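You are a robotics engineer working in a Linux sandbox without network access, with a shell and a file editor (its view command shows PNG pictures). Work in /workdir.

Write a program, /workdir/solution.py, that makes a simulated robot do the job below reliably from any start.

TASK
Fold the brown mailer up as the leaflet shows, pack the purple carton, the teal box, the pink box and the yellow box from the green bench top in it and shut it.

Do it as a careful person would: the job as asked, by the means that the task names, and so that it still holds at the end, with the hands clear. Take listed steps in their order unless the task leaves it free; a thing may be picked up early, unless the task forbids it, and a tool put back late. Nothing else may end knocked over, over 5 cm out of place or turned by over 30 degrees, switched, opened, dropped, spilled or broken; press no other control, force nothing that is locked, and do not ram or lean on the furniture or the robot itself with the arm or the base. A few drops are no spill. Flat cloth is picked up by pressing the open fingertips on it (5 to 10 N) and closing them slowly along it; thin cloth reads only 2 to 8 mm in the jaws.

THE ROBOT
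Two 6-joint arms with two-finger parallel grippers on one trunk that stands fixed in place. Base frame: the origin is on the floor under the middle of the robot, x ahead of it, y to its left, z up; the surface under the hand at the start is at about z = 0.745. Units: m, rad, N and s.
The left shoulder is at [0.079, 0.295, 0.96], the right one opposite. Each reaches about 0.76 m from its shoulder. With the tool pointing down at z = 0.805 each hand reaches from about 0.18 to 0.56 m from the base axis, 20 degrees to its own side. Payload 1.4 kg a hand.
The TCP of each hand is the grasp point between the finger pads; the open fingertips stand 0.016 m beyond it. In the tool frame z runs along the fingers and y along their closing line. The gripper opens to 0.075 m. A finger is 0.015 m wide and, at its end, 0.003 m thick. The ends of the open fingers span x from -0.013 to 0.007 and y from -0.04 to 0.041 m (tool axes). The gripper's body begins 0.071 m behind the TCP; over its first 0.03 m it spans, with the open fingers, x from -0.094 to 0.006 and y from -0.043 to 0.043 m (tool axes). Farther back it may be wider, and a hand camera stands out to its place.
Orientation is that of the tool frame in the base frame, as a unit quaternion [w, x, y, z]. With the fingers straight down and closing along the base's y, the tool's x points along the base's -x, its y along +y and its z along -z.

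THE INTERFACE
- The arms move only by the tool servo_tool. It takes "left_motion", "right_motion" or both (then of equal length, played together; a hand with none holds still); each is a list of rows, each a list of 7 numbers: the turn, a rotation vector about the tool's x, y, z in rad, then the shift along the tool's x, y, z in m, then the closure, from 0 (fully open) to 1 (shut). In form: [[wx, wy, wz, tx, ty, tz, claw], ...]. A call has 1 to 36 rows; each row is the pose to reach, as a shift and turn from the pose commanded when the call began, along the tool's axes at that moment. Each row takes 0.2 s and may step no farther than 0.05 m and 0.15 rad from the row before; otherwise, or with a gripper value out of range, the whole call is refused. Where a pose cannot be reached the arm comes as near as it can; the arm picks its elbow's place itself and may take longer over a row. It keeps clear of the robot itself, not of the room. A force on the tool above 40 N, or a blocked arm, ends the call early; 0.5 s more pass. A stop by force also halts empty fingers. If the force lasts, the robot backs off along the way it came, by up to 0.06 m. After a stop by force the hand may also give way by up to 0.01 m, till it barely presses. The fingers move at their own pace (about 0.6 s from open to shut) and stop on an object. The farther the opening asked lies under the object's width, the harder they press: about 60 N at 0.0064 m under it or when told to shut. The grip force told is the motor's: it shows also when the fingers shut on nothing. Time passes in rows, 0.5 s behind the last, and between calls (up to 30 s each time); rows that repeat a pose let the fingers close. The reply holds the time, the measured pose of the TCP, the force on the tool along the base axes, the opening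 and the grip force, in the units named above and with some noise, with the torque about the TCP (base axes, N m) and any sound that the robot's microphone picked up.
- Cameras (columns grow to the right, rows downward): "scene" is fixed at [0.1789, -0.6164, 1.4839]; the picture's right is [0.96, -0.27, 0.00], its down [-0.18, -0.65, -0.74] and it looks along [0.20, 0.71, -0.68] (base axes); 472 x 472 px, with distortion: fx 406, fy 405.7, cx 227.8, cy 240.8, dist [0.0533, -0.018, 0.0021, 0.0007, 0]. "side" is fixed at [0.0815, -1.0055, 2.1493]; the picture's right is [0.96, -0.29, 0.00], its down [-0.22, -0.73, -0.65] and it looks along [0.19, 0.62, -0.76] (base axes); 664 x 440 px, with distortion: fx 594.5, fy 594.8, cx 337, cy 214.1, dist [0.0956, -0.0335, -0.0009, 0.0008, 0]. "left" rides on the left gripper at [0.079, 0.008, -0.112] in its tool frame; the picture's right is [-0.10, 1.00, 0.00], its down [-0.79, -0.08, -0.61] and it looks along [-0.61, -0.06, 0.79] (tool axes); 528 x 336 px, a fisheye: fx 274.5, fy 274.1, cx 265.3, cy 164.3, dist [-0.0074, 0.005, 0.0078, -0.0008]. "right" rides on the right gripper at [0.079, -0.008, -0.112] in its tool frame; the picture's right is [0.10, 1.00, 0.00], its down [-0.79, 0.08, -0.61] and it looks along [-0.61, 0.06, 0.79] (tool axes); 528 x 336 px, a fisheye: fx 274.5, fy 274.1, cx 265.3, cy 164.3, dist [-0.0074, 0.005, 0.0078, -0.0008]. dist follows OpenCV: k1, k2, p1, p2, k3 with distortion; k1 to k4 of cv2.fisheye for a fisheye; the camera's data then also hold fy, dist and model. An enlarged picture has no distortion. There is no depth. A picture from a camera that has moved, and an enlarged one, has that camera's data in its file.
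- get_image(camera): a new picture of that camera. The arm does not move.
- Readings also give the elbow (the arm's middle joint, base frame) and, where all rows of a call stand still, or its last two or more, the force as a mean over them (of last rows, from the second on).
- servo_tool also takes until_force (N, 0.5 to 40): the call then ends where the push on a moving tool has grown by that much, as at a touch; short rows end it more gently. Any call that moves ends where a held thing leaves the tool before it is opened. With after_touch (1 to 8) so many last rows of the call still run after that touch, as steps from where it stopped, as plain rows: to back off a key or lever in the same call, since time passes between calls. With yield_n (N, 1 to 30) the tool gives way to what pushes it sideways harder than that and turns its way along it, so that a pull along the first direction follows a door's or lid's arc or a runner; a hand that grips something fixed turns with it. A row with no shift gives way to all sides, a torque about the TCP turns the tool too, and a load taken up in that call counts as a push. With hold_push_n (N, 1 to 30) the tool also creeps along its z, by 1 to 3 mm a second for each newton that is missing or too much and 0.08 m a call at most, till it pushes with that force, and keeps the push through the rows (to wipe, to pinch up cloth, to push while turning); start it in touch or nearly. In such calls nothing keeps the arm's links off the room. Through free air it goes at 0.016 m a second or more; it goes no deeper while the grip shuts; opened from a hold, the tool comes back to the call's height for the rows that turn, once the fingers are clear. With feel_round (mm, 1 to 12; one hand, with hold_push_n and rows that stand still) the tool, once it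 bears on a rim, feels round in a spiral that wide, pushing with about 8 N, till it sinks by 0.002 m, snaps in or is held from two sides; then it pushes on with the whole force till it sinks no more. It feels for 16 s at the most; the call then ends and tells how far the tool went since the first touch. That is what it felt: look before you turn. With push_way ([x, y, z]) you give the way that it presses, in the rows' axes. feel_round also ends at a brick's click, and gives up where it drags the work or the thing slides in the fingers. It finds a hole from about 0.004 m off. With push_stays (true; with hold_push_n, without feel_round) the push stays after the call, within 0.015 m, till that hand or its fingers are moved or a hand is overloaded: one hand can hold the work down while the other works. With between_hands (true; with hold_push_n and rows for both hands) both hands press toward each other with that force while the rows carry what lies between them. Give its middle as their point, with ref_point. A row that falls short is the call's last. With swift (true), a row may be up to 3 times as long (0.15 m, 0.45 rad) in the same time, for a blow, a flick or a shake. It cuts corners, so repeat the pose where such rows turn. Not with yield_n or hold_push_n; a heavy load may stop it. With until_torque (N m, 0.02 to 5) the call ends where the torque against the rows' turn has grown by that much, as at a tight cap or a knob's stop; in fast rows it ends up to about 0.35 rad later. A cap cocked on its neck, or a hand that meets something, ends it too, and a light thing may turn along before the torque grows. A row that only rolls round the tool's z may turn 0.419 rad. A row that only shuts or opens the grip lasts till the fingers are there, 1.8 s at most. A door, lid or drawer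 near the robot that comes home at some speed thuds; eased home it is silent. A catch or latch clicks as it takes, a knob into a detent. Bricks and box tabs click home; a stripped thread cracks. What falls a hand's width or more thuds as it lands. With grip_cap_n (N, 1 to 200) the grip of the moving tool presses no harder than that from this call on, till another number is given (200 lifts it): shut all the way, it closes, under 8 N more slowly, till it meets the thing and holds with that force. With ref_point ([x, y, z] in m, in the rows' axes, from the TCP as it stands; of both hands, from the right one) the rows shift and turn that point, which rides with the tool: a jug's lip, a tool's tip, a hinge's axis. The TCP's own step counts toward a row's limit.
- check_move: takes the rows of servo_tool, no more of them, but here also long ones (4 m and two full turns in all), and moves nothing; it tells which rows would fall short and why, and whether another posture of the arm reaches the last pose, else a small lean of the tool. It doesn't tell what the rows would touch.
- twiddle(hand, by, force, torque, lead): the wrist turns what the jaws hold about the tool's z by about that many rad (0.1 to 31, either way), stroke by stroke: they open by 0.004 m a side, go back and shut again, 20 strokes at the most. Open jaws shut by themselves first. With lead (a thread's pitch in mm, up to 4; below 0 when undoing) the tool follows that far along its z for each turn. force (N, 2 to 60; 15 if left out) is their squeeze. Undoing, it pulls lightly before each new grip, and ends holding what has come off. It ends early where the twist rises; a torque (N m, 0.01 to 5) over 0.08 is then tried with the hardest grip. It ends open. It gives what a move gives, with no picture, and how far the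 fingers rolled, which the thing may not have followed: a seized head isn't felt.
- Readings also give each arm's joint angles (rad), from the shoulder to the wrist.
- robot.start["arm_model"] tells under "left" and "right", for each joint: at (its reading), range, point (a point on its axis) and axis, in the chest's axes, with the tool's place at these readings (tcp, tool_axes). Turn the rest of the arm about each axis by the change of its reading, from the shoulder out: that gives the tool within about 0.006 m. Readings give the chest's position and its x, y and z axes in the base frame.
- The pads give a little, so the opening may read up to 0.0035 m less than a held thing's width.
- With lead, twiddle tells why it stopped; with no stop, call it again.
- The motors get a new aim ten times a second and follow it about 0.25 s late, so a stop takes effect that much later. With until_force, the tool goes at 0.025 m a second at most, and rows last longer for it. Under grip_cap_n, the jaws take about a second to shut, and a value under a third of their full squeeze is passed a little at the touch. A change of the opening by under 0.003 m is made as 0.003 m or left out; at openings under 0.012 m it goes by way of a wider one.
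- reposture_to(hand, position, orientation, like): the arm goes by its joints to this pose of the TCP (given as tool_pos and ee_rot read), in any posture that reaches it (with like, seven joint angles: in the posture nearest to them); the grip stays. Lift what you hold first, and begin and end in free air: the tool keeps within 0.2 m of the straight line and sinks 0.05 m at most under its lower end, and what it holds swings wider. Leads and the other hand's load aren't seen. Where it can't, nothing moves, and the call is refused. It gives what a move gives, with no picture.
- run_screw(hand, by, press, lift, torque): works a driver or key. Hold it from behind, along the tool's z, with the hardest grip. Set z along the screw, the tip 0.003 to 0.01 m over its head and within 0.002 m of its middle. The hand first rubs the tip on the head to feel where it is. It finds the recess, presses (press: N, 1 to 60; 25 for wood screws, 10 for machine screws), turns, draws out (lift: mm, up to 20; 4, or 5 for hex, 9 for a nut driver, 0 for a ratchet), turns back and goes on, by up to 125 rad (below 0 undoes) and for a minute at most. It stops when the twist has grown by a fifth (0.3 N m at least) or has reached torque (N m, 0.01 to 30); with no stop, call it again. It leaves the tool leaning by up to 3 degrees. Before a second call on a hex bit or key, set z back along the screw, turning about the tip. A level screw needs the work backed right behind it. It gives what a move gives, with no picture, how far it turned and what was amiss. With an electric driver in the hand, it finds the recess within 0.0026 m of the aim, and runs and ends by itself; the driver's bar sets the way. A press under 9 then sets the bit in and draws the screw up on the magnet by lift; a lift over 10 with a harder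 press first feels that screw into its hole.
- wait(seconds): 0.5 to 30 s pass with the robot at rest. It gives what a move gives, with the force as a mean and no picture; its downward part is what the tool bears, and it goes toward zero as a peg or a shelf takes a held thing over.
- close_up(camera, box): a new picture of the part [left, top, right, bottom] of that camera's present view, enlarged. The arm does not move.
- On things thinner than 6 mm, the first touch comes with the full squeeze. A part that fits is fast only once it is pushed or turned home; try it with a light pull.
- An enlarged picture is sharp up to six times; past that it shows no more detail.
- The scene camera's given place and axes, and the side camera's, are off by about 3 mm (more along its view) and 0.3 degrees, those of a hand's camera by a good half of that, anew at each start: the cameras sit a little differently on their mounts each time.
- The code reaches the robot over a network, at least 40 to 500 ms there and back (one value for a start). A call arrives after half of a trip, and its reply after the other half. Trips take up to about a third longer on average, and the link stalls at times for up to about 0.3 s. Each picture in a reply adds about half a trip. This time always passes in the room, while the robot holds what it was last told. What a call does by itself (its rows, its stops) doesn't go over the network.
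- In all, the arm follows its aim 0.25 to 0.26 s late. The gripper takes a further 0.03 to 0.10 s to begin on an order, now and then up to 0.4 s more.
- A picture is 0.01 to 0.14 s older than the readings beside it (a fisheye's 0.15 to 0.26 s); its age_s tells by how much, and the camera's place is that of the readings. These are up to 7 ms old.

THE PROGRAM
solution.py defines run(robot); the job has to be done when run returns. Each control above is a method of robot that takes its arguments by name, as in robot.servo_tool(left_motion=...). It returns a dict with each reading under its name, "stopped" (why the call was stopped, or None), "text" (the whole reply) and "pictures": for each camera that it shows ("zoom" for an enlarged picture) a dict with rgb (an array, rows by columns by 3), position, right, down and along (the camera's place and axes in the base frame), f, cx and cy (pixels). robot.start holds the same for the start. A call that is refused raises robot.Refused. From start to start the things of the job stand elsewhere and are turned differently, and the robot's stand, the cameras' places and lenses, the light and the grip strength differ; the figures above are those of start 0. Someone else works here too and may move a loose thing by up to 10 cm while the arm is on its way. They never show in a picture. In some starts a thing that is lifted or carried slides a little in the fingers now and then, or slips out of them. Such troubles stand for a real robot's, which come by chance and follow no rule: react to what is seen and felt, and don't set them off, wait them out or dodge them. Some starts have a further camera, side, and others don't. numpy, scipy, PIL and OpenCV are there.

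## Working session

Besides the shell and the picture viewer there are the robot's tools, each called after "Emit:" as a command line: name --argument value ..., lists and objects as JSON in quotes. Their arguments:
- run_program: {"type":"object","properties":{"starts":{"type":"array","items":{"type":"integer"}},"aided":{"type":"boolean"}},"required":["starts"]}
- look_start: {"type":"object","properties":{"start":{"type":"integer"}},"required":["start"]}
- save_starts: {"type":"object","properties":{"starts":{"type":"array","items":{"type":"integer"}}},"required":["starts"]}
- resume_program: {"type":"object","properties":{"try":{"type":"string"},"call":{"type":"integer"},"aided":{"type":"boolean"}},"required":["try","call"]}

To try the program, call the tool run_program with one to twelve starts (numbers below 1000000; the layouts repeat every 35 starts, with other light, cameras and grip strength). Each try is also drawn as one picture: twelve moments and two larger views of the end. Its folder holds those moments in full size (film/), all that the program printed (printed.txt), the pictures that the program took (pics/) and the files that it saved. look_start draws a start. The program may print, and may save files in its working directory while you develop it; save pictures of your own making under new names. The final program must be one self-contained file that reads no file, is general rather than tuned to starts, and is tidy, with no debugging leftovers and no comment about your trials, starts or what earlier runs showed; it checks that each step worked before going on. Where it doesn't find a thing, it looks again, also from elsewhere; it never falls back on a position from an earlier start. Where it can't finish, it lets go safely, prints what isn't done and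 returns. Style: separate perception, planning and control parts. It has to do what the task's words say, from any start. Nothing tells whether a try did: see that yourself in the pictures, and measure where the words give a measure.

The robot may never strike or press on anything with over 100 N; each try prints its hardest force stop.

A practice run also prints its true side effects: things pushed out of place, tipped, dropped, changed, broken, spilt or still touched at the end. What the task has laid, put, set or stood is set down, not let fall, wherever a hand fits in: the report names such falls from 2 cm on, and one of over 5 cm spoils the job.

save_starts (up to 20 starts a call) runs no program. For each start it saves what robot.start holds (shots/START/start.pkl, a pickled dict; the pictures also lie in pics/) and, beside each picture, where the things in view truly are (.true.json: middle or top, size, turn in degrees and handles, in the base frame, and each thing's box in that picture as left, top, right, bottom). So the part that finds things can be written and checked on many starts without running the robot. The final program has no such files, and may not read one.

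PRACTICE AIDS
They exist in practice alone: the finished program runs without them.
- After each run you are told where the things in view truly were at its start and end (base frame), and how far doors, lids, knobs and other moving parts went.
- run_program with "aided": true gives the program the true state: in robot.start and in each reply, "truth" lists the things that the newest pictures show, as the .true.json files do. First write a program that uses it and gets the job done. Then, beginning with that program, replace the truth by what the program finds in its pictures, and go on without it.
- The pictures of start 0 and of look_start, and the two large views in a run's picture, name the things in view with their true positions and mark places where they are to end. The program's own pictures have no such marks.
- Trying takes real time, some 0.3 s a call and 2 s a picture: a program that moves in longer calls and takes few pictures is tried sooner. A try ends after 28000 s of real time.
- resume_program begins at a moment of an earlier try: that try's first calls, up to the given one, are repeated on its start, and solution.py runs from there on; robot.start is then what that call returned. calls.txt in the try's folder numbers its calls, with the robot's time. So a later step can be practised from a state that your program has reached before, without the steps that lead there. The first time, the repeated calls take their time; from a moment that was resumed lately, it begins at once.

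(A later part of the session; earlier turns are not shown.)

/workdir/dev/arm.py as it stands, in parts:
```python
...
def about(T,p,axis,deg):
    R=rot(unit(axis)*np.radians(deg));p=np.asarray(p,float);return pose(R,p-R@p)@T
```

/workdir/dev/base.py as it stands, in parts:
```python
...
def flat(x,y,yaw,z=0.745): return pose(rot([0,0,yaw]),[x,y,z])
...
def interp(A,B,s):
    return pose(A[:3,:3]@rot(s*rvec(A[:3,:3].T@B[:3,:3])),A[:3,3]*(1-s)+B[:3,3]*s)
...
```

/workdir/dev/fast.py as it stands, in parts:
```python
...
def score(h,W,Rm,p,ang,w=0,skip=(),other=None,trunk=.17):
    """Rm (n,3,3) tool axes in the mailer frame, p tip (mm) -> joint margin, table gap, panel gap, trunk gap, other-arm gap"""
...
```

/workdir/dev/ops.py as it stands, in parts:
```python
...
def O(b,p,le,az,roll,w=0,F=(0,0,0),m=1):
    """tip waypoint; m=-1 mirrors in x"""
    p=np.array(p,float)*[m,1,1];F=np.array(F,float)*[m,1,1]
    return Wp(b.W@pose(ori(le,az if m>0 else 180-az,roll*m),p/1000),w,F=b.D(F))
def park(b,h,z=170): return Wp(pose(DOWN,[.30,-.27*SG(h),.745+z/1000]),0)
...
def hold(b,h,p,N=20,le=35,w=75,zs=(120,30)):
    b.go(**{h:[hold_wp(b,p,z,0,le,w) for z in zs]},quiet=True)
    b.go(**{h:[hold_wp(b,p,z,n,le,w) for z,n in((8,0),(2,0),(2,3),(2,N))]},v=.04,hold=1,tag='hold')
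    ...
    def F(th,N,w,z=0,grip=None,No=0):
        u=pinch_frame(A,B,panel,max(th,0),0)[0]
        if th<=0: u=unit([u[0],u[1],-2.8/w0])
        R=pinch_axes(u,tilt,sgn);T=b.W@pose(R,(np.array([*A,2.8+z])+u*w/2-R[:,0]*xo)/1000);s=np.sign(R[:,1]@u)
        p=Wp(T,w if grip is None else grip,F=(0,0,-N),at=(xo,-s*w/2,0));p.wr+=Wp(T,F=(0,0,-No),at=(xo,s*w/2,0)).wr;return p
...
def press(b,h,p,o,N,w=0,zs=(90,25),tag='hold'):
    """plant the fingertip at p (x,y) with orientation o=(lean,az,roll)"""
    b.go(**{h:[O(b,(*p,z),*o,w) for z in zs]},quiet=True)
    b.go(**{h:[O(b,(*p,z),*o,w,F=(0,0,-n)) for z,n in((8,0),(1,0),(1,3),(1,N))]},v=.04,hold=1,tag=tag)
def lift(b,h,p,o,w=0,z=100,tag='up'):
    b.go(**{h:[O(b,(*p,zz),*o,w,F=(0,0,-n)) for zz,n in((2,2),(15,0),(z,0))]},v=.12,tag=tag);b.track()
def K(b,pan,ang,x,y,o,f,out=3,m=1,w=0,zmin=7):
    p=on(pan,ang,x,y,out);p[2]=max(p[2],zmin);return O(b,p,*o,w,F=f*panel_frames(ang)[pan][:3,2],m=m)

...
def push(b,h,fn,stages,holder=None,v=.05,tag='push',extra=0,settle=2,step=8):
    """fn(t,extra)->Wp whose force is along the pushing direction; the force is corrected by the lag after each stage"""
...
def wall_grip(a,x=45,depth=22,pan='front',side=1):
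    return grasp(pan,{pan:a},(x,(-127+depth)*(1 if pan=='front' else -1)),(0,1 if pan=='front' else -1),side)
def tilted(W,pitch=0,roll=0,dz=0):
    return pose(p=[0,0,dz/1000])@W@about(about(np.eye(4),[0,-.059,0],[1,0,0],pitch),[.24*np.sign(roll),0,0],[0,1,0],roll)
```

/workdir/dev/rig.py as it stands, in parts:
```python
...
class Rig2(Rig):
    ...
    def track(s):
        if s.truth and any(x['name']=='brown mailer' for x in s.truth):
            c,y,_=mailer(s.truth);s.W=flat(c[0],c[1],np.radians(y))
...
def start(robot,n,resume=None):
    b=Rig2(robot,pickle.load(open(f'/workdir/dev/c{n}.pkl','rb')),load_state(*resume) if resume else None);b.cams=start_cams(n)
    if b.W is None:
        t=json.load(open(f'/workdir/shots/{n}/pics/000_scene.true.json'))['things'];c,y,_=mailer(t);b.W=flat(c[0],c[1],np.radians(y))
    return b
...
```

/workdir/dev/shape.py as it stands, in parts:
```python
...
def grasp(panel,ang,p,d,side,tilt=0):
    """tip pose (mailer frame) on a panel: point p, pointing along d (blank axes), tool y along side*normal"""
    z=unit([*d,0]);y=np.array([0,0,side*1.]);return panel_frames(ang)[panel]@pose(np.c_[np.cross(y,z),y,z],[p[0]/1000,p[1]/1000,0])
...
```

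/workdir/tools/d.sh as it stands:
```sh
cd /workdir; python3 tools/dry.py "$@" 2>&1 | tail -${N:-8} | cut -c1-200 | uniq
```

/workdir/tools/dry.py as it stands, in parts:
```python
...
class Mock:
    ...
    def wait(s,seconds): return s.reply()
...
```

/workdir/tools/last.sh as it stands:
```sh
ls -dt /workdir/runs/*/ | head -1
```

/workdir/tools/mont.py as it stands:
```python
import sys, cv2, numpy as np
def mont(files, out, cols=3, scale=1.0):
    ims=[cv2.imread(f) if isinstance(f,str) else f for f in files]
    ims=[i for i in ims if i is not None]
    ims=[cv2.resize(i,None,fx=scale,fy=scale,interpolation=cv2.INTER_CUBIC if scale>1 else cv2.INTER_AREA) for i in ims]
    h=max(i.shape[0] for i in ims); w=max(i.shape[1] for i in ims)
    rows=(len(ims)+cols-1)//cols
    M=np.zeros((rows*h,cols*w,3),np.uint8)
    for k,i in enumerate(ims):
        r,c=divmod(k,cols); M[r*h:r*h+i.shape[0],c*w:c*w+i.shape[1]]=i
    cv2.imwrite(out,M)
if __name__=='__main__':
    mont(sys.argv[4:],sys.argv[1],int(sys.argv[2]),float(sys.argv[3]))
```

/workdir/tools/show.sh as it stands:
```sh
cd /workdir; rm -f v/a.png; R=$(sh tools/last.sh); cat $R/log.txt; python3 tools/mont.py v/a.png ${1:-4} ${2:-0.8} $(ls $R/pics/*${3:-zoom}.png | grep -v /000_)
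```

Emit:
resume_program --try "042_start24" --call 26 --aided true

```text
start 24: the program ran to its end; ended at 121 s after 16 calls; force stops 0; side effects: post box front is still touched; picture: runs/043_start24/film.png
truly, at the start (base frame, m): brown mailer middle [0.458, -0.006, 0.746], turned -87.0 degrees; purple carton middle [0.341, -0.218, 0.759], turned -82.0 degrees; brown mailer inside top [0.462, -0.006, 0.748], turned -87.0 degrees; teal box middle [0.63, -0.205, 0.753], turned -29.0 degrees; pink box middle [0.526, 0.39, 0.753], turned -1.0 degrees; yellow box middle [0.625, 0.235, 0.753], turned 108.0 degrees; brown mailer right front ear middle [0.373, -0.132, 0.746], turned to -0.0 degrees (shut 90.0, open 0.0); brown mailer front wall middle [0.366, -0.011, 0.746], turned to 0.0 degrees (shut 90.0, open 0.0); brown mailer right outer wall middle [0.465, -0.139, 0.746], turned to -0.0 degrees (shut 90.0, open 0.0); brown mailer right wall top middle [0.467, -0.176, 0.746], turned to 0.0 degrees (shut 90.0, open 0.0); brown mailer left front ear middle [0.36, 0.11, 0.746], turned to -0.0 degrees (shut 90.0, open 0.0); brown mailer right inner wall middle [0.469, -0.213, 0.746], turned to 0.0 degrees (shut 90.0, open 0.0); brown mailer left outer wall middle [0.451, 0.126, 0.746], turned to -0.0 degrees (shut 90.0, open 0.0); brown mailer right back ear middle [0.556, -0.123, 0.746], turned to 0.0 degrees (shut 90.0, open 0.0); brown mailer back wall middle [0.551, -0.001, 0.746], turned to -0.0 degrees (shut 90.0, open 0.0); brown mailer left inner wall middle [0.447, 0.2, 0.746], turned to 0.0 degrees (shut 90.0, open 0.0)
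truly, at the end (base frame, m): brown mailer middle [0.396, 0.037, 0.748], turned -70.0 degrees; purple carton middle [0.341, -0.218, 0.759], turned -82.0 degrees; brown mailer inside top [0.4, 0.038, 0.749], turned -70.0 degrees; teal box middle [0.63, -0.205, 0.753], turned -29.0 degrees; pink box middle [0.526, 0.39, 0.753], turned -1.0 degrees; yellow box middle [0.62, 0.254, 0.753], turned 79.0 degrees; brown mailer front wall middle [0.337, 0.015, 0.782], turned to 83.3 degrees (shut 90.0, open 0.0); brown mailer right front ear middle [0.379, -0.098, 0.781], turned to -0.8 degrees (shut 90.0, open 0.0); brown mailer right outer wall middle [0.442, -0.087, 0.748], turned to 0.6 degrees (shut 90.0, open 0.0); brown mailer right wall top middle [0.455, -0.122, 0.749], turned to 0.2 degrees (shut 90.0, open 0.0); brown mailer left front ear middle [0.295, 0.129, 0.781], turned to -0.8 degrees (shut 90.0, open 0.0); brown mailer back wall middle [0.483, 0.069, 0.747], turned to 0.6 degrees (shut 90.0, open 0.0); brown mailer right inner wall middle [0.468, -0.157, 0.749], turned to 0.1 degrees (shut 90.0, open 0.0); brown mailer right back ear middle [0.524, -0.045, 0.748], turned to 1.3 degrees (shut 90.0, open 0.0); brown mailer left inner wall middle [0.324, 0.231, 0.748], turned to -0.0 degrees (shut 90.0, open 0.0); brown mailer left outer wall middle [0.35, 0.161, 0.747], turned to 0.1 degrees (shut 90.0, open 0.0)
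truly, parts that move: brown mailer right front ear turns from 90 (shut) to 0 (open) degrees: -0 at the start, -11 to 0.1 on the way, -0.8 at the end; brown mailer front wall turns from 90 (shut) to 0 (open) degrees: 0 at the start, 0 to 140.3 on the way, 83.3 at the end; brown mailer right outer wall turns from 90 (shut) to 0 (open) degrees: -0 at the start, -0 to 1.3 on the way, 0.6 at the end; brown mailer right wall top turns from 90 (shut) to 0 (open) degrees: 0 at the start, 0 to 0.3 on the way, 0.2 at the end; brown mailer left front ear turns from 90 (shut) to 0 (open) degrees: -0 at the start, -11 to 0.2 on the way, -0.8 at the end; brown mailer right inner wall turns from 90 (shut) to 0 (open) degrees: 0 at the start, 0 to 0.1 on the way, 0.1 at the end; brown mailer left outer wall turns from 90 (shut) to 0 (open) degrees: -0 at the start, -0 to 0.1 on the way, 0.1 at the end; brown mailer right back ear turns from 90 (shut) to 0 (open) degrees: 0 at the start, 0 to 1.3 on the way, 1.3 at the end
```

```bash
cd /workdir; sh tools/show.sh 2 1
```

```text
#27 wait r(47 -13 41) e(-1 4 2) r(1 0 0) F(0.2 1.9 -3.2) R(4 -9 6) w0.0 | [0.429, 0.037, 0.746] -73.0 0 front=139.7 Lfront_ear=-9.8 Rfront_ear=-9.8
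#28 wait r(47 -12 42) e(-1 5 3) r(1 1 0) F(0.1 1.6 -2.8) R(2 -8 6) w0.0 | [0.429, 0.037, 0.746] -73.0 0 front=140.3 Lfront_ear=-11.0 Rfront_ear=-11.0
#29 back l(-20 30 4) e(5 -2 3) r(-2 -2 1) F(-0.8 -0.3 -22.9) R(-0 0 25) w0.0 r(47 -82 54) e(-1 0 2) r(0 0 -0) F(0.1 0.9 -1.3) R(-4 6 -2) w0.0 | [0.429, 0.037, 0.746] -73.0 0 front=83.5 Lfront_ear=-0.8 Rfront_ear=-0.8
#31 up l(-22 34 101) e(3 2 1) r(-1 -2 1) F(-0.6 -0.7 -2.5) R(0 1 -3) w0.0 | [0.429, 0.038, 0.747] -73.0 0 front=83.5 Lfront_ear=-0.8 Rfront_ear=-0.8
#33 over r(44 -62 44) e(-1 3 -3) r(-0 -0 2) F(0.1 -0.6 0.8) R(-1 1 3) w40.0 
#34 grip r(43 -60 44) e(-2 4 -3) r(0 0 1) F(0.2 -0.9 1.3) R(-2 1 4) w2.4 | [0.429, 0.039, 0.747] -71.0 0 front=83.6 Lfront_ear=-0.8 Rfront_ear=-0.8
#35 move r(34 -90 46) e(-2 0 -3) r(-0 0 1) F(0.3 -0.5 1.0) R(-4 7 -2) w2.4 | [0.397, 0.038, 0.748] -69.0 1 front=83.2 Lfront_ear=-0.8 Rfront_ear=-0.8
#36 pitch8 r(37 -100 45) e(2 -3 -2) r(-1 -0 -0) F(-0.1 -0.0 0.8) R(-3 6 -2) w2.4 | [0.396, 0.034, 0.747] -70.0 1 front=75.7 Lfront_ear=-0.8 Rfront_ear=-0.8
#37 pitch16 r(37 -107 43) e(2 -4 -2) r(-1 -0 -0) F(-0.0 0.4 0.4) R(-4 5 -2) w2.4 | [0.394, 0.033, 0.747] -70.0 0 front=68.5 Lfront_ear=-0.8 Rfront_ear=-0.8
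#39 flat r(36 -91 49) e(0 -0 1) r(-0 0 0) F(-0.0 -0.3 0.9) R(4 -7 0) w2.4 | [0.398, 0.038, 0.75] -69.0 2 back=1.2 front=81.5 Lfront_ear=-0.8 Rfront_ear=-0.8
#40 roll r(43 -90 66) e(2 -0 -1) r(0 -0 0) F(-0.2 -0.6 0.9) R(-4 6 -0) w2.4 | [0.399, 0.034, 0.77] -70.0 7 back=1.2 front=79.5 Lfront_ear=-0.8 Rback_ear=1.0 Rfront_ear=-0.8 Router=1.3
#42 flat r(34 -94 45) e(-2 -3 -2) r(-0 -0 0) F(0.4 0.5 -0.4) R(5 -6 -1) w2.4 | [0.396, 0.037, 0.748] -70.0 1 back=0.6 front=83.3 Lfront_ear=-0.8 Rback_ear=1.3 Rfront_ear=-0.8 Router=0.6
```

View /workdir/v/a.png

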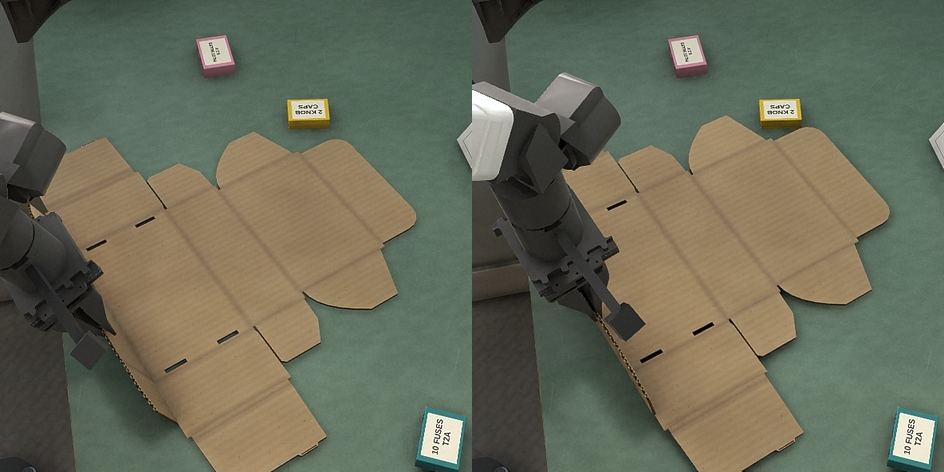

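```bash
cd /workdir; cat >> dev/ops.py <<'E'
def dwell(b,s,hs=H):
    b.last=b.r.wait(seconds=s);b.n+=1;b.truth=b.last.get('truth');b.log('wait',hs)
def holder(b,P,o,N=20,w=0,k=.6):
    return lambda F:Wp(O(b,(*P,1),*o).T,w,F=np.array([-k*F[0],-k*F[1],-N]))
def table(t,rows):
    rows=np.array(rows,float);return [np.interp(t,rows[:,0],c) for c in rows[:,1:].T]
E
cat > solution.py <<'E'
import sys; sys.path.insert(0,'/workdir/dev')
from ops import *
RESUME=('043_start24',40)
@guarded
def run(robot):
    b=start(robot,24,RESUME);W1=flat(.40,.04,np.radians(-70));b.W=W1
    g=wall_grip(83.5)
    if g[0,0]<0: g=wall_grip(83.5,side=-1)
    b.go(left=[O(b,(175,195,z),50,0,-90,m=-1) for z in(100,40,10)],quiet=True);b.go(left=O(b,(133,195,8),50,0,-90,m=-1),v=.06,hold=1,tag='under');b.see((-100,150,20),130)
    b.go(right=Wp(W1@g,0),w=.3,hold=1,tag='flat')
    b.go(right=[Wp(W1@g,30),Wp(W1@g,30),Wp(off(W1@g,z=-50),30)],tag='free');b.track()
    P,o=(0,-28),(10,-90,90);press(b,'right',P,o,20,zs=(95,80,25));hold=holder(b,P,o)
    S=[(8,133,195,50,0),(30,115,185,66,10),(55,80,145,74,22),(65,78,118,70,25),(100,78,118,52,30),(142,78,118,42,40)]
    def A(t,x,k=1):
        px,py,le,az=table(t,S);return K(b,'back',dict(back=t),px,py,(le,az,-90),k*((.03+.002*t+max(0,t-115)*.005)/(py-59)*1000+x),m=-1,zmin=8)
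    x=push(b,'left',A,[8,30,55,70],hold,settle=0);b.see((-30,80,60),200)
    x=push(b,'left',A,[70,100,120,140],hold,extra=x);b.see((0,20,80),180);dwell(b,20)
    P_=[A(t,x,max(0,(t-85)/55)) for t in(130,120,110,100,90,80,70)];b.go(left=P_,right=[hold(p.wr[:3]) for p in P_],v=.04,hold=1,tag='back')
    b.go(left=[O(b,(170,110,50),65,15,-90,m=-1),O(b,(220,60,120),40,0,-90,m=-1),park(b,'left')],quiet=True);lift(b,'right',P,o);b.go(right=park(b,'right'));b.see((0,20,60),220)
E
N=14 sh tools/d.sh 24
```

```text
#60  r(257 -200 170) e(-0 -0 -0) r(-0 -0 -0) F(0.0 -0.0 0.0) R(0 0 0) w0.0 
```

Emit:
resume_program --try "043_start24" --call 40 --aided true

```text
start 24: the program ran to its end; ended at 185 s after 21 calls; force stops 0; side effects: none; picture: runs/044_start24/film.png
truly, at the start (base frame, m): brown mailer middle [0.458, -0.006, 0.746], turned -87.0 degrees; purple carton middle [0.341, -0.218, 0.759], turned -82.0 degrees; brown mailer inside top [0.462, -0.006, 0.748], turned -87.0 degrees; teal box middle [0.63, -0.205, 0.753], turned -29.0 degrees; pink box middle [0.526, 0.39, 0.753], turned -1.0 degrees; yellow box middle [0.625, 0.235, 0.753], turned 108.0 degrees; brown mailer right front ear middle [0.373, -0.132, 0.746], turned to -0.0 degrees (shut 90.0, open 0.0); brown mailer front wall middle [0.366, -0.011, 0.746], turned to 0.0 degrees (shut 90.0, open 0.0); brown mailer right outer wall middle [0.465, -0.139, 0.746], turned to -0.0 degrees (shut 90.0, open 0.0); brown mailer right wall top middle [0.467, -0.176, 0.746], turned to 0.0 degrees (shut 90.0, open 0.0); brown mailer left front ear middle [0.36, 0.11, 0.746], turned to -0.0 degrees (shut 90.0, open 0.0); brown mailer right inner wall middle [0.469, -0.213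, 0.746], turned to 0.0 degrees (shut 90.0, open 0.0); brown mailer left outer wall middle [0.451, 0.126, 0.746], turned to -0.0 degrees (shut 90.0, open 0.0); brown mailer right back ear middle [0.556, -0.123, 0.746], turned to 0.0 degrees (shut 90.0, open 0.0); brown mailer back wall middle [0.551, -0.001, 0.746], turned to -0.0 degrees (shut 90.0, open 0.0); brown mailer left inner wall middle [0.447, 0.2, 0.746], turned to 0.0 degrees (shut 90.0, open 0.0)
truly, at the end (base frame, m): brown mailer middle [0.397, 0.031, 0.746], turned -71.0 degrees; purple carton middle [0.341, -0.218, 0.759], turned -82.0 degrees; brown mailer inside top [0.401, 0.032, 0.748], turned -71.0 degrees; teal box middle [0.63, -0.205, 0.753], turned -29.0 degrees; pink box middle [0.526, 0.39, 0.753], turned -1.0 degrees; yellow box middle [0.62, 0.254, 0.753], turned 79.0 degrees; brown mailer left inner wall middle [0.328, 0.226, 0.747], turned to -0.0 degrees (shut 90.0, open 0.0); brown mailer left wall top middle [0.34, 0.191, 0.747], turned to 0.3 degrees (shut 90.0, open 0.0); brown mailer left front ear middle [0.295, 0.124, 0.779], turned to -0.7 degrees (shut 90.0, open 0.0); brown mailer left outer wall middle [0.353, 0.156, 0.747], turned to 0.0 degrees (shut 90.0, open 0.0); brown mailer right front ear middle [0.376, -0.105, 0.779], turned to -0.7 degrees (shut 90.0, open 0.0); brown mailer left back ear middle [0.443, 0.176, 0.747], turned to 0.1 degrees (shut 90.0, open 0.0); brown mailer right inner wall middle [0.466, -0.164, 0.748], turned to 0.1 degrees (shut 90.0, open 0.0); brown mailer right wall top middle [0.453, -0.129, 0.747], turned to 0.3 degrees (shut 90.0, open 0.0); brown mailer right outer wall middle [0.441, -0.094, 0.747], turned to 0.4 degrees (shut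 90.0, open 0.0); brown mailer left lid wing middle [0.534, 0.195, 0.759], turned to 29.7 degrees (shut 90.0, open 0.0)
truly, parts that move: brown mailer right front ear turns from 90 (shut) to 0 (open) degrees: -0 at the start, -11 to -0 on the way, -0.7 at the end; brown mailer front wall turns from 90 (shut) to 0 (open) degrees: 0 at the start, 0 to 140.3 on the way, 80.4 at the end; brown mailer right outer wall turns from 90 (shut) to 0 (open) degrees: -0 at the start, -0 to 1.5 on the way, 0.4 at the end; brown mailer right wall top turns from 90 (shut) to 0 (open) degrees: 0 at the start, 0 to 0.3 on the way, 0.3 at the end; brown mailer left front ear turns from 90 (shut) to 0 (open) degrees: -0 at the start, -11 to -0 on the way, -0.7 at the end; brown mailer right inner wall turns from 90 (shut) to 0 (open) degrees: 0 at the start, 0 to 0.1 on the way, 0.1 at the end; brown mailer left outer wall turns from 90 (shut) to 0 (open) degrees: -0 at the start, -0.1 to 0.1 on the way, 0 at the end; brown mailer right back ear turns from 90 (shut) to 0 (open) degrees: 0 at the start, 0 to 1 on the way, 0.9 at the end
```

```bash
cd /workdir; sh tools/show.sh 4 .8
```

```text
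#42 under l(-132 195 8) e(1 -0 -0) r(-0 0 -0) F(-0.2 0.1 0.2) R(-1 2 4) w0.0 | [0.398, 0.035, 0.77] -69.0 7 back=1.2 front=79.6 Lfront_ear=-0.8 lid=0.7 Rfront_ear=-0.8 Router=1.5
#44 flat r(45 -68 45) e(0 -4 -2) r(-1 0 -0) F(0.2 -0.0 1.3) R(5 -6 -1) w2.4 | [0.397, 0.034, 0.75] -70.0 2 back=1.2 front=86.3 Lfront_ear=-0.8 Llid_wing=2.9 lid=0.7 Rfront_ear=-0.8 Router=0.7
#45 free r(39 -63 100) e(-6 7 3) r(2 1 -0) F(0.6 -0.2 -1.7) R(2 -0 -2) w30.4 | [0.397, 0.033, 0.749] -70.0 2 back=1.2 front=83.5 Lfront_ear=-0.8 Llid_wing=2.7 lid=0.7 Rfront_ear=-0.8 Router=0.8
#47 hold r(-5 -31 -1) e(-5 -3 -2) r(0 1 -0) F(1.0 -0.5 -19.7) R(-1 -0 24) w0.0 | [0.397, 0.032, 0.746] -70.0 0 back=2.8 front=82.0 Lfront_ear=-0.8 Llid_wing=5.4 lid=0.8 Rfront_ear=-0.8 Router=0.7
#48 push 30 x0.0 l(-121 179 59) e(-6 9 -2) r(2 1 0) F(2.1 -1.2 0.7) R(0 -9 2) w0.0 | [0.397, 0.032, 0.746] -71.0 0 back=8.5 front=81.7 Lfront_ear=-0.8 Llid_wing=46.1 lid=5.2 Rfront_ear=-0.8 Router=0.7
#49 push 55 x1.0 l(-76 108 80) e(4 -4 11) r(-2 -1 -0) F(-0.2 -0.1 0.0) R(1 -11 3) w0.0 | [0.397, 0.032, 0.746] -71.0 0 front=81.6 Lfront_ear=-0.8 Llid_wing=29.8 Rfront_ear=-0.8 Router=0.6
#50 push 70 x-1.2 l(-77 74 53) e(1 -9 -3) r(-3 0 -0) F(-0.9 -0.1 0.4) R(-0 10 -5) w0.0 
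#52 push 100 x-1.2 l(-80 37 56) e(-2 -16 -4) r(-4 2 -0) F(-0.2 0.2 -0.0) R(0 7 -4) w0.0 | [0.397, 0.032, 0.746] -71.0 0 front=81.5 Lfront_ear=-0.8 Llid_wing=29.8 Rfront_ear=-0.8 Router=0.6
#53 push 120 x-3.0 l(-84 18 50) e(-6 -15 -5) r(-3 2 -1) F(0.4 0.6 -0.0) R(2 8 -3) w0.0 
#54 push 140 x-3.0 l(-89 -1 30) e(-11 -18 -13) r(-3 3 -1) F(-0.4 0.3 1.0) R(2 5 -2) w0.0 | [0.397, 0.032, 0.746] -71.0 0 front=81.4 Lfront_ear=-0.8 Rfront_ear=-0.8 Router=0.6
#56 wait l(-88 -1 31) e(-10 -18 -12) r(-2 3 -2) F(-0.5 0.6 1.6) R(1 4 -3) w0.0 r(-4 -30 0) e(-4 -2 -1) r(1 0 -0) F(0.9 1.7 -21.2) R(-1 -2 23) w0.0 | [0.397, 0.032, 0.746] -71.0 0 front=81.4 Lfront_ear=-0.7 Rfront_ear=-0.7 Router=0.6
#57 back l(-77 84 56) e(1 1 1) r(1 -0 -0) F(-1.0 -0.4 0.7) R(1 -10 2) w0.0 r(-5 -30 0) e(-5 -2 -1) r(1 0 -0) F(1.1 0.0 -21.5) R(-3 2 24) w0.0 | [0.397, 0.032, 0.746] -71.0 0 front=81.4 Lfront_ear=-0.7 Llid_wing=29.8 Rfront_ear=-0.7 Router=0.6
#59 up r(-0 -26 104) e(-0 2 4) r(1 -1 -0) F(-0.0 0.6 -2.8) R(1 -0 -3) w0.0 | [0.397, 0.031, 0.746] -71.0 0 front=80.4 Lfront_ear=-0.7 Rback_ear=0.9 Rfront_ear=-0.7
#60  r(254 -190 173) e(1 -0 3) r(1 -0 0) F(-0.2 0.1 -1.2) R(1 5 2) w0.0 | [0.397, 0.031, 0.746] -71.0 0 Lfront_ear=-0.7 Llid_wing=29.7 Rfront_ear=-0.7
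```

View /workdir/v/a.png

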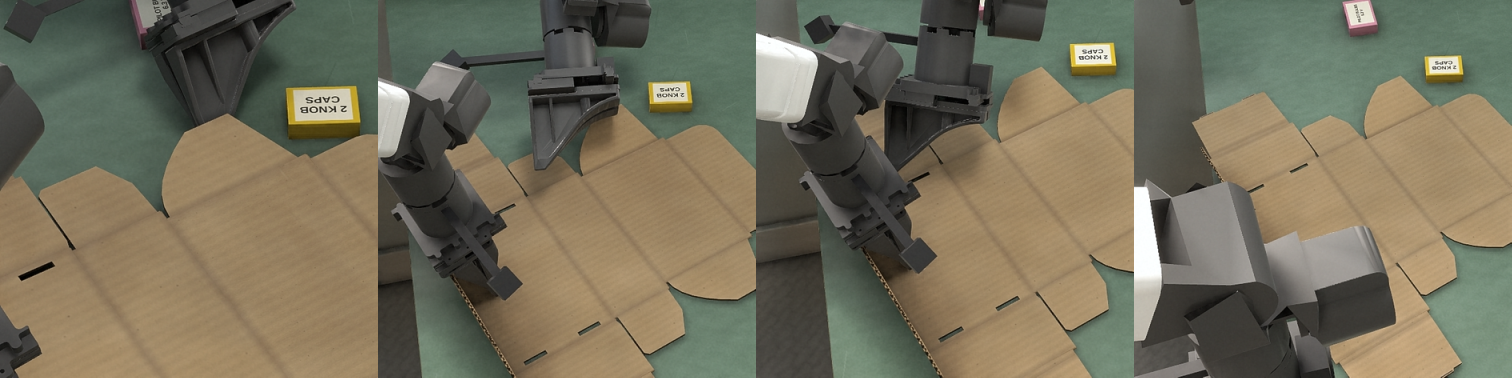

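```bash
cd /workdir; python3 - <<'E'
s=open('solution.py').read()
s=s.replace("""    b.go(left=[O(b,(175,195,z),50,0,-90,m=-1) for z in(100,40,10)],quiet=True);b.go(left=O(b,(133,195,8),50,0,-90,m=-1),v=.06,hold=1,tag='under');b.see((-100,150,20),130)
""","""    b.go(right=Wp(tilted(W1,roll=11,dz=12)@g,0),left=O(b,(190,160,100),60,15,-90,m=-1),w=.5,hold=1,tag='roll')
    b.go(left=[O(b,(180,152,z),70,15,-90,m=-1) for z in(50,22)],quiet=True);b.go(left=O(b,(66,120,22),70,15,-90,m=-1),v=.08,hold=1,tag='under');b.see((-100,150,20),130)
""").replace("S=[(8,133,195,50,0),(30,115,185,66,10),(55,80,145,74,22),(65,78,118,70,25),(100,78,118,52,30),(142,78,118,42,40)]","S=[(24,66,122,70,15),(65,70,118,70,25),(100,72,118,52,30),(142,72,118,42,40)]").replace("[8,30,55,70]","[24,45,70]")
open('solution.py','w').write(s)
E
N=14 sh tools/d.sh 24
```

```text
#60  r(257 -200 170) e(-0 -0 -0) r(-0 -0 -0) F(0.0 -0.0 0.0) R(0 0 0) w0.0 
```

Emit:
resume_program --try "043_start24" --call 40 --aided true

```text
start 24: the program ran to its end; ended at 141 s after 10 calls; force stops 1, the hardest at 40 N; side effects: post box is still touched; post box left back ear is still touched; post box left dust is still touched; picture: runs/045_start24/film.png
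truly, at the start (base frame, m): brown mailer middle [0.458, -0.006, 0.746], turned -87.0 degrees; purple carton middle [0.341, -0.218, 0.759], turned -82.0 degrees; brown mailer inside top [0.462, -0.006, 0.748], turned -87.0 degrees; teal box middle [0.63, -0.205, 0.753], turned -29.0 degrees; pink box middle [0.526, 0.39, 0.753], turned -1.0 degrees; yellow box middle [0.625, 0.235, 0.753], turned 108.0 degrees; brown mailer right front ear middle [0.373, -0.132, 0.746], turned to -0.0 degrees (shut 90.0, open 0.0); brown mailer front wall middle [0.366, -0.011, 0.746], turned to 0.0 degrees (shut 90.0, open 0.0); brown mailer right outer wall middle [0.465, -0.139, 0.746], turned to -0.0 degrees (shut 90.0, open 0.0); brown mailer right wall top middle [0.467, -0.176, 0.746], turned to 0.0 degrees (shut 90.0, open 0.0); brown mailer left front ear middle [0.36, 0.11, 0.746], turned to -0.0 degrees (shut 90.0, open 0.0); brown mailer right inner wall middle [0.469, -0.213, 0.746], turned to 0.0 degrees (shut 90.0, open 0.0); brown mailer left outer wall middle [0.451, 0.126, 0.746], turned to -0.0 degrees (shut 90.0, open 0.0); brown mailer right back ear middle [0.556, -0.123, 0.746], turned to 0.0 degrees (shut 90.0, open 0.0); brown mailer back wall middle [0.551, -0.001, 0.746], turned to -0.0 degrees (shut 90.0, open 0.0); brown mailer left inner wall middle [0.447, 0.2, 0.746], turned to 0.0 degrees (shut 90.0, open 0.0)
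truly, at the end (base frame, m): brown mailer middle [0.404, 0.008, 0.751], turned -80.0 degrees; purple carton middle [0.341, -0.218, 0.759], turned -82.0 degrees; brown mailer inside top [0.408, 0.009, 0.753], turned -80.0 degrees; teal box middle [0.63, -0.205, 0.753], turned -29.0 degrees; pink box middle [0.522, 0.382, 0.753], turned 1.0 degrees; yellow box middle [0.62, 0.254, 0.753], turned 79.0 degrees; brown mailer left back ear middle [0.456, 0.129, 0.792], turned to 55.4 degrees (shut 90.0, open 0.0); brown mailer front wall middle [0.335, -0.004, 0.778], turned to 75.4 degrees (shut 90.0, open 0.0); brown mailer left lid wing middle [0.535, 0.145, 0.838], turned to 17.5 degrees (shut 90.0, open 0.0); brown mailer left outer wall middle [0.38, 0.138, 0.751], turned to 0.2 degrees (shut 90.0, open 0.0); brown mailer left wall top middle [0.374, 0.175, 0.751], turned to 0.2 degrees (shut 90.0, open 0.0); brown mailer back wall middle [0.489, 0.023, 0.775], turned to 32.1 degrees (shut 90.0, open 0.0); brown mailer left inner wall middle [0.367, 0.211, 0.751], turned to -0.0 degrees (shut 90.0, open 0.0); brown mailer left front ear middle [0.314, 0.115, 0.777], turned to -0.8 degrees (shut 90.0, open 0.0); brown mailer right front ear middle [0.357, -0.124, 0.777], turned to -0.7 degrees (shut 90.0, open 0.0); brown mailer right outer wall middle [0.427, -0.122, 0.751], turned to 0.4 degrees (shut 90.0, open 0.0)
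truly, parts that move: brown mailer right front ear turns from 90 (shut) to 0 (open) degrees: -0 at the start, -0.8 to -0 on the way, -0.7 at the end; brown mailer front wall turns from 90 (shut) to 0 (open) degrees: 0 at the start, 0 to 97.9 on the way, 75.4 at the end; brown mailer right outer wall turns from 90 (shut) to 0 (open) degrees: -0 at the start, -0 to 2.3 on the way, 0.4 at the end; brown mailer right wall top turns from 90 (shut) to 0 (open) degrees: 0 at the start, 0 to 0.3 on the way, 0.3 at the end; brown mailer left front ear turns from 90 (shut) to 0 (open) degrees: -0 at the start, -0.8 to -0 on the way, -0.8 at the end; brown mailer right inner wall turns from 90 (shut) to 0 (open) degrees: 0 at the start, 0 to 0.1 on the way, 0.1 at the end; brown mailer left outer wall turns from 90 (shut) to 0 (open) degrees: -0 at the start, -0 to 1.5 on the way, 0.2 at the end; brown mailer right back ear turns from 90 (shut) to 0 (open) degrees: 0 at the start, 0 to 1 on the way, 1 at the end
```

```bash
cd /workdir; sh tools/show.sh 4 .8
```

```text
#41 roll l(-190 161 101) e(0 1 1) r(1 0 -0) F(-0.1 0.0 0.2) R(3 -9 0) w0.0 r(60 -69 92) e(3 -4 -4) r(-1 -1 1) F(-0.3 0.2 0.8) R(-2 4 -2) w2.4 | [0.395, 0.029, 0.795] -69.0 13 back=1.1 front=76.8 Lfront_ear=-0.8 Rfront_ear=-0.8 Router=0.7
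#43 under l(-70 122 17) e(-4 2 -5) r(-1 1 1) F(1.6 -0.5 -0.3) R(-3 8 -5) w0.0 | [0.392, 0.004, 0.794] -74.0 10 back=1.1 front=81.5 Llid_wing=3.8 lid=0.7 Rfront_ear=-0.8 Router=0.6
#45 flat r(54 -69 45) e(9 -5 -2) r(-1 -1 -3) F(-1.4 -0.4 2.7) R(7 -6 1) w2.4 | [0.399, 0.024, 0.761] -73.0 14 back=1.6 front=97.9 Llid_wing=6.8 Louter=1.5 lid=0.8 Rfront_ear=-0.8
#46 free r(39 -64 103) e(-6 6 6) r(2 1 -1) F(0.6 0.3 -2.6) R(1 1 -3) w30.4 | [0.399, 0.022, 0.763] -73.0 12 back=1.7 front=83.5 Llid_wing=3.4 lid=0.9 Rfront_ear=-0.7 Router=2.3
#48 hold r(-7 -28 2) e(-7 0 1) r(1 1 -0) F(1.0 -0.3 -20.7) R(-1 1 24) w0.0 | [0.402, 0.022, 0.75] -74.0 3 back=15.0 front=83.1 Lback_ear=10.8 Lfront_ear=-0.8 Llid_wing=15.8 Louter=0.9 lid=2.3 Rfront_ear=-0.7 Router=1.4
#49 push 45 x0.0 l(-78 119 31) e(-10 14 -11) r(4 1 1) F(3.1 -4.2 2.5) R(-3 -6 0) w0.0 | [0.403, 0.017, 0.75] -76.0 3 back=26.0 front=81.5 Lback_ear=23.9 Lfront_ear=-0.8 Llid_wing=21.1 Louter=0.7 lid=-0.9 Rfront_ear=-0.7 Router=0.9
#50  l(-82 89 40) e(-0 -0 0) r(-0 0 0) F(-1.6 -0.1 1.7) R(-1 3 -1) w0.0 r(7 -27 4) e(-0 -0 -0) r(-0 -0 0) F(0.3 -0.8 1.0) R(-3 2 4) w0.0 | [0.404, 0.008, 0.751] -80.0 4 back=32.3 front=75.4 Lback_ear=56.7 Lfront_ear=-0.8 Llid_wing=17.5 Rfront_ear=-0.7
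stopped in row 5 (right hand): the force on the tool passed its limit at 40 N (the readings are from after the stop); the commanded pose is now the measured one
```

View /workdir/v/a.png

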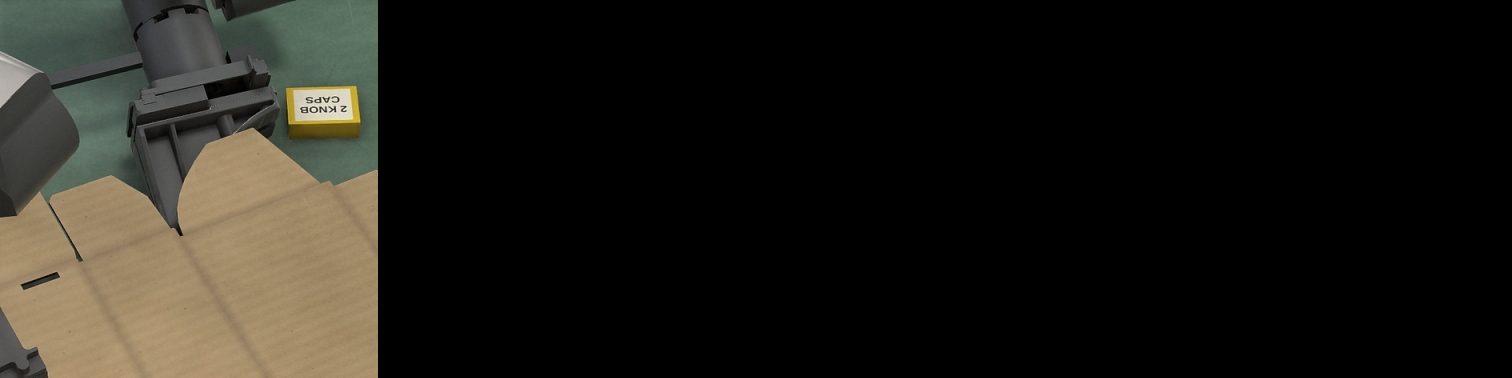

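```bash
cd /workdir; cat > /tmp/ear.py <<'E'
import sys; sys.path.insert(0,'/workdir/dev')
from ops import *
def eg(th,be,tx=108,ty=100,side=1):
    g=grasp('back',dict(back=th),(-tx,ty),(cd(be),-sd(be)),side);return g
def ev(h,W,g,w=3,base=None):
    T=W@g;W0=flat(0,0,0)
    Tm=inv(W0)@T
    m,tab,gap,tr,og,q,X,rad=score(h,W0,Tm[None,:3,:3],Tm[:3,3]*1000,{},w)
    return m[0],tab[0],tr[0],q[0]
for side in(1,-1): print(side,eg(90,30,side=side)[:3,0])
for yaw in(-90,-75,-60,-45):
  for be in(25,35,45,55):
    W=flat(.40,.04,np.radians(yaw));s=f'yaw {yaw} be {be}: '
    for side in(1,-1):
        if eg(90,be,side=side)[2,0]>0: continue
        for ro in(15,25,35,45):
            m,tab,tr,q=ev('left',tilted(W,roll=ro,pitch=-6,dz=15),eg(0,be,side=side),50);s+=f'r{ro}:{m:.2f}/{tab:.0f} '
        s+='| '
        for th in(45,60,90,120,140):
            m,tab,tr,q=ev('left',W,eg(th,be,side=side));s+=f't{th}:{m:.2f}/{tab:.0f}/{tr:.0f} '
    print(s)
E
python3 /tmp/ear.py
```

```text
1 [0.5   0.    0.866]
-1 [-0.5   -0.    -0.866]
yaw -90 be 25: r15:-1.00/40 r25:-1.00/108 r35:-1.00/173 r45:-1.00/232 | t45:-1.00/-9/135 t60:0.03/-7/174 t90:0.40/-5/221 t120:0.41/-7/137 t140:0.42/-10/66 
yaw -90 be 35: r15:-1.00/34 r25:-1.00/98 r35:-1.00/160 r45:-1.00/218 | t45:-1.00/10/138 t60:-0.03/17/171 t90:0.58/22/227 t120:0.61/17/129 t140:0.36/8/48 
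yaw -90 be 45: r15:-1.00/28 r25:-1.00/89 r35:-1.00/147 r45:-1.00/202 | t45:-1.00/29/140 t60:-0.16/40/161 t90:0.68/49/233 t120:0.63/40/127 t140:0.34/25/37 
yaw -90 be 55: r15:-1.00/22 r25:-1.00/79 r35:-1.00/135 r45:-1.00/186 | t45:-1.00/39/141 t60:-1.00/48/149 t90:0.74/58/237 t120:0.64/48/129 t140:0.34/32/33 
yaw -75 be 25: r15:-1.00/40 r25:-0.27/108 r35:-1.00/173 r45:-1.00/232 | t45:0.29/-9/193 t60:0.34/-7/206 t90:0.47/-5/158 t120:0.38/-7/50 t140:-0.23/-10/-8 
yaw -75 be 35: r15:-1.00/34 r25:-1.00/98 r35:-1.00/160 r45:-1.00/218 | t45:0.19/10/184 t60:0.49/17/218 t90:0.65/22/180 t120:0.37/17/60 t140:-0.14/8/-15 
yaw -75 be 45: r15:-1.00/28 r25:-1.00/89 r35:-1.00/147 r45:-1.00/202 | t45:-0.02/29/172 t60:0.51/40/216 t90:0.82/49/188 t120:0.39/40/75 t140:0.02/25/-10 
yaw -75 be 55: r15:-1.00/22 r25:-1.00/79 r35:-1.00/135 r45:-1.00/186 | t45:-1.00/39/144 t60:0.35/48/209 t90:1.00/58/192 t120:0.46/48/91 t140:0.24/32/3 
yaw -60 be 25: r15:0.17/40 r25:0.32/108 r35:0.47/173 r45:0.20/232 | t45:0.28/-9/138 t60:0.39/-7/136 t90:0.42/-5/74 t120:-0.07/-7/-10 t140:-0.68/-10/-45 
yaw -60 be 35: r15:-0.22/34 r25:0.02/98 r35:0.00/160 r45:-1.00/218 | t45:0.38/10/154 t60:0.50/17/146 t90:0.51/22/108 t120:0.17/17/18 t140:-0.40/8/-40 
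yaw -60 be 45: r15:-1.00/28 r25:-0.66/89 r35:-1.00/147 r45:-1.00/202 | t45:0.51/29/172 t60:0.63/40/159 t90:0.63/49/130 t120:0.25/40/44 t140:-0.04/25/-20 
yaw -60 be 55: r15:-1.00/22 r25:-1.00/79 r35:-1.00/135 r45:-1.00/186 | t45:0.40/39/191 t60:0.75/48/174 t90:0.76/58/134 t120:0.37/48/68 t140:0.26/32/-1 
yaw -45 be 25: r15:0.20/40 r25:0.36/108 r35:0.52/173 r45:0.67/232 | t45:0.40/-9/73 t60:0.40/-7/56 t90:0.15/-5/17 t120:-0.37/-7/-21 t140:-0.70/-10/-45 
yaw -45 be 35: r15:0.12/34 r25:0.26/98 r35:0.40/160 r45:0.43/218 | t45:0.43/10/85 t60:0.55/17/79 t90:0.25/22/58 t120:0.10/17/5 t140:-0.22/8/-35 
yaw -45 be 45: r15:-0.01/28 r25:0.24/89 r35:0.24/147 r45:0.05/202 | t45:0.50/29/100 t60:0.69/40/90 t90:0.39/49/66 t120:0.23/40/23 t140:0.25/25/-25 
yaw -45 be 55: r15:-0.53/22 r25:-0.35/79 r35:-0.32/135 r45:-0.56/186 | t45:0.58/39/118 t60:0.78/48/105 t90:0.56/58/71 t120:0.39/48/38 t140:0.41/32/-12 
```

```bash
cd /workdir; cat >> dev/ops.py <<'E'
def eg(th,be,tx=108,ty=100): return grasp('back',dict(back=th),(-tx,ty),(cd(be),-sd(be)),-1)
def ev(h,T,w=3):
    W0=flat(0,0,0);Tm=inv(W0)@T
    m,tab,gap,tr,og,q,X,rad=score(h,W0,Tm[None,:3,:3],Tm[:3,3]*1000,{},w)
    return f'{m[0]:.2f}/{tab[0]:.0f}/{tr[0]:.0f}'
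def propped(W,al): return about(W,tf(W,[.24,.053,0]),W[:3,:3]@[-94,162,0],al)
E
cat > /tmp/ear.py <<'E'
import sys; sys.path.insert(0,'/workdir/dev')
from ops import *
for yaw in(-60,-50,-40):
  for be in(25,32,38):
    W=flat(.40,.04,np.radians(yaw));s=f'yaw {yaw} be {be}: '
    for al in(15,22,30,38): s+=f"a{al}:{ev('left',propped(W,al)@eg(0,be),60)} {ev('right',propped(W,al)@wall_grip(78))} "
    print(s)
print(wall_grip(78)[:3,0])
for be in(28,32,38):
  for yaw,x in((-80,.40),(-90,.40),(-90,.43),(-100,.42)):
    W=flat(x,.04,np.radians(yaw));print(be,yaw,x,[ev('left',W@eg(th,be)) for th in(60,75,90,120,140)])
E
python3 /tmp/ear.py
```

```text
yaw -60 be 25: a15:0.13/14/155 0.51/122/173 a22:0.20/46/170 0.47/146/201 a30:0.27/81/204 0.21/169/236 a38:0.27/115/211 -0.12/189/212 
yaw -60 be 32: a15:-0.24/10/159 0.51/122/173 a22:-0.12/40/174 0.47/146/201 a30:-0.11/74/183 0.21/169/236 a38:-0.23/106/178 -0.12/189/212 
yaw -60 be 38: a15:-0.71/7/130 0.51/122/173 a22:-0.62/36/143 0.47/146/201 a30:-1.00/68/140 0.21/169/236 a38:-1.00/98/149 -0.12/189/212 
yaw -50 be 25: a15:0.12/14/111 0.56/122/191 a22:0.19/46/128 0.31/146/224 a30:0.26/81/166 -0.04/169/207 a38:0.33/115/217 -1.00/189/171 
yaw -50 be 32: a15:0.10/10/124 0.56/122/191 a22:0.15/40/140 0.31/146/224 a30:0.21/74/176 -0.04/169/207 a38:0.26/106/223 -1.00/189/171 
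yaw -50 be 38: a15:-0.05/7/136 0.56/122/191 a22:0.06/36/152 0.31/146/224 a30:0.08/68/186 -0.04/169/207 a38:0.01/98/200 -1.00/189/171 
yaw -40 be 25: a15:0.21/14/70 0.42/122/198 a22:0.25/46/89 0.11/146/209 a30:0.31/81/132 -1.00/169/166 a38:0.36/115/186 -1.00/189/166 
yaw -40 be 32: a15:0.11/10/81 0.42/122/198 a22:0.16/40/98 0.11/146/209 a30:0.21/74/138 -1.00/169/166 a38:0.26/106/190 -1.00/189/166 
yaw -40 be 38: a15:0.06/7/91 0.42/122/198 a22:0.11/36/108 0.11/146/209 a30:0.15/68/145 -1.00/169/166 a38:0.20/98/195 -1.00/189/166 
[-1.  0.  0.]
28 -80 0.4 ['0.40/0/209', '0.44/2/220', '0.49/3/191', '0.47/0/77', '-0.02/-5/10']
28 -90 0.4 ['0.02/0/174', '0.45/2/211', '0.45/3/223', '0.47/0/134', '0.42/-5/60']
28 -90 0.43 ['-1.00/0/143', '0.40/2/197', '0.45/3/225', '0.47/0/162', '0.48/-5/90']
28 -100 0.42 ['-1.00/0/141', '-1.00/2/146', '0.24/3/203', '0.18/0/202', '0.20/-5/142']
32 -80 0.4 ['0.46/10/208', '0.50/13/225', '0.56/14/197', '0.46/10/79', '-0.01/2/6']
32 -90 0.4 ['-0.00/10/173', '0.51/13/213', '0.53/14/225', '0.56/10/131', '0.38/2/52']
32 -90 0.43 ['-1.00/10/145', '0.39/13/198', '0.53/14/228', '0.56/10/159', '0.50/2/82']
32 -100 0.42 ['-1.00/10/143', '-0.16/13/156', '0.30/14/208', '0.27/10/199', '0.28/2/129']
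38 -80 0.4 ['0.42/24/206', '0.60/29/232', '0.67/30/203', '0.46/24/83', '0.03/13/2']
38 -90 0.4 ['-0.06/24/169', '0.51/29/215', '0.63/30/229', '0.64/24/128', '0.35/13/44']
38 -90 0.43 ['-1.00/24/147', '0.37/29/200', '0.62/30/232', '0.62/24/155', '0.47/13/73']
38 -100 0.42 ['-1.00/24/145', '-0.11/29/161', '0.38/30/213', '0.36/24/192', '0.37/13/113']
```

```bash
cd /workdir; cat > solution.py <<'E'
import sys; sys.path.insert(0,'/workdir/dev')
from ops import *
RESUME=('043_start24',40)
@guarded
def run(robot):
    b=start(robot,24,RESUME);Wf=lambda y,x=.40:flat(x,.04,np.radians(y));b.W=W=Wf(-48);al=24;be=33
    g=wall_grip(83.5,side=-1);g2=wall_grip(78,side=-1);E=lambda th:eg(th,be,106,98);T=propped(W,al)@E(0)
    b.go(right=[Wp(tilted(W,dz=3)@g,0),Wp(propped(W,al)@g2,0)],w=.5,v=.1,hold=1,tag='prop')
    b.go(left=[Wp(off(T,z=-z,y=y),60) for z,y in((90,0),(0,0))],hold=1,tag='at');b.see((-100,100,100),130)
    b.go(left=Wp(T,0),hold=4,tag='grip')
    G=propped(W,al)@g2;b.go(right=[Wp(G,40),Wp(G,40),Wp(off(G,z=-50),40),park(b,'right',200)],tag='free');b.see((0,50,60),250)
    def A(t,k=1):
        y,x,a=table(t,[(0,-48,.40,al),(30,-60,.40,al*.5),(60,-75,.41,0),(100,-88,.42,0),(140,-88,.42,0)]);Wt=Wf(y,x);M=k*(.03+.002*t)
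        return Wp(propped(Wt,a)@E(t),0,F=(0,0,-M/.118),M=Wt[:3,0]*M*.6)
    t0=0
    for t in(30,60,100,138):
        b.go(left=[A(s) for s in np.linspace(t0,t,5)[1:]],v=.08,w=.5,hold=1,tag=f't{t}');t0=t
    b.track();b.see((0,0,60),220);dwell(b,20,['left'])
    T=[Wp(Wf(-88,.42)@E(t),0,F=(0,0,-1-2*(t-85)/55)) for t in(125,110,95,85)];b.go(left=T,w=.4,hold=1,tag='back')
    T=T[-1].T;b.go(left=[Wp(T,30),Wp(T,30),Wp(off(T,z=-60),30),park(b,'left')],tag='off');b.track();b.see((0,20,60),220)
E
N=14 sh tools/d.sh 24
```

```text
!! reach at left 0.0317 [-0.38  1.09  1.34  1.54  0.34 -0.61]
```

```bash
cd /workdir; python3 - <<'E'
s=open('solution.py').read()
s=s.replace("[Wp(off(T,z=-z,y=y),60) for z,y in((90,0),(0,0))]","[Wp(propped(W,al)@eg(0,be_,x,y),60) for be_,x,y in((20,185,85),(be,106,98))]")
open('solution.py','w').write(s)
E
N=14 sh tools/d.sh 24
```

```text
#54 off l(-238 79 170) e(0 -0 -0) r(0 -0 -0) F(-0.0 0.0 0.1) R(0 0 0) w0.0 
```

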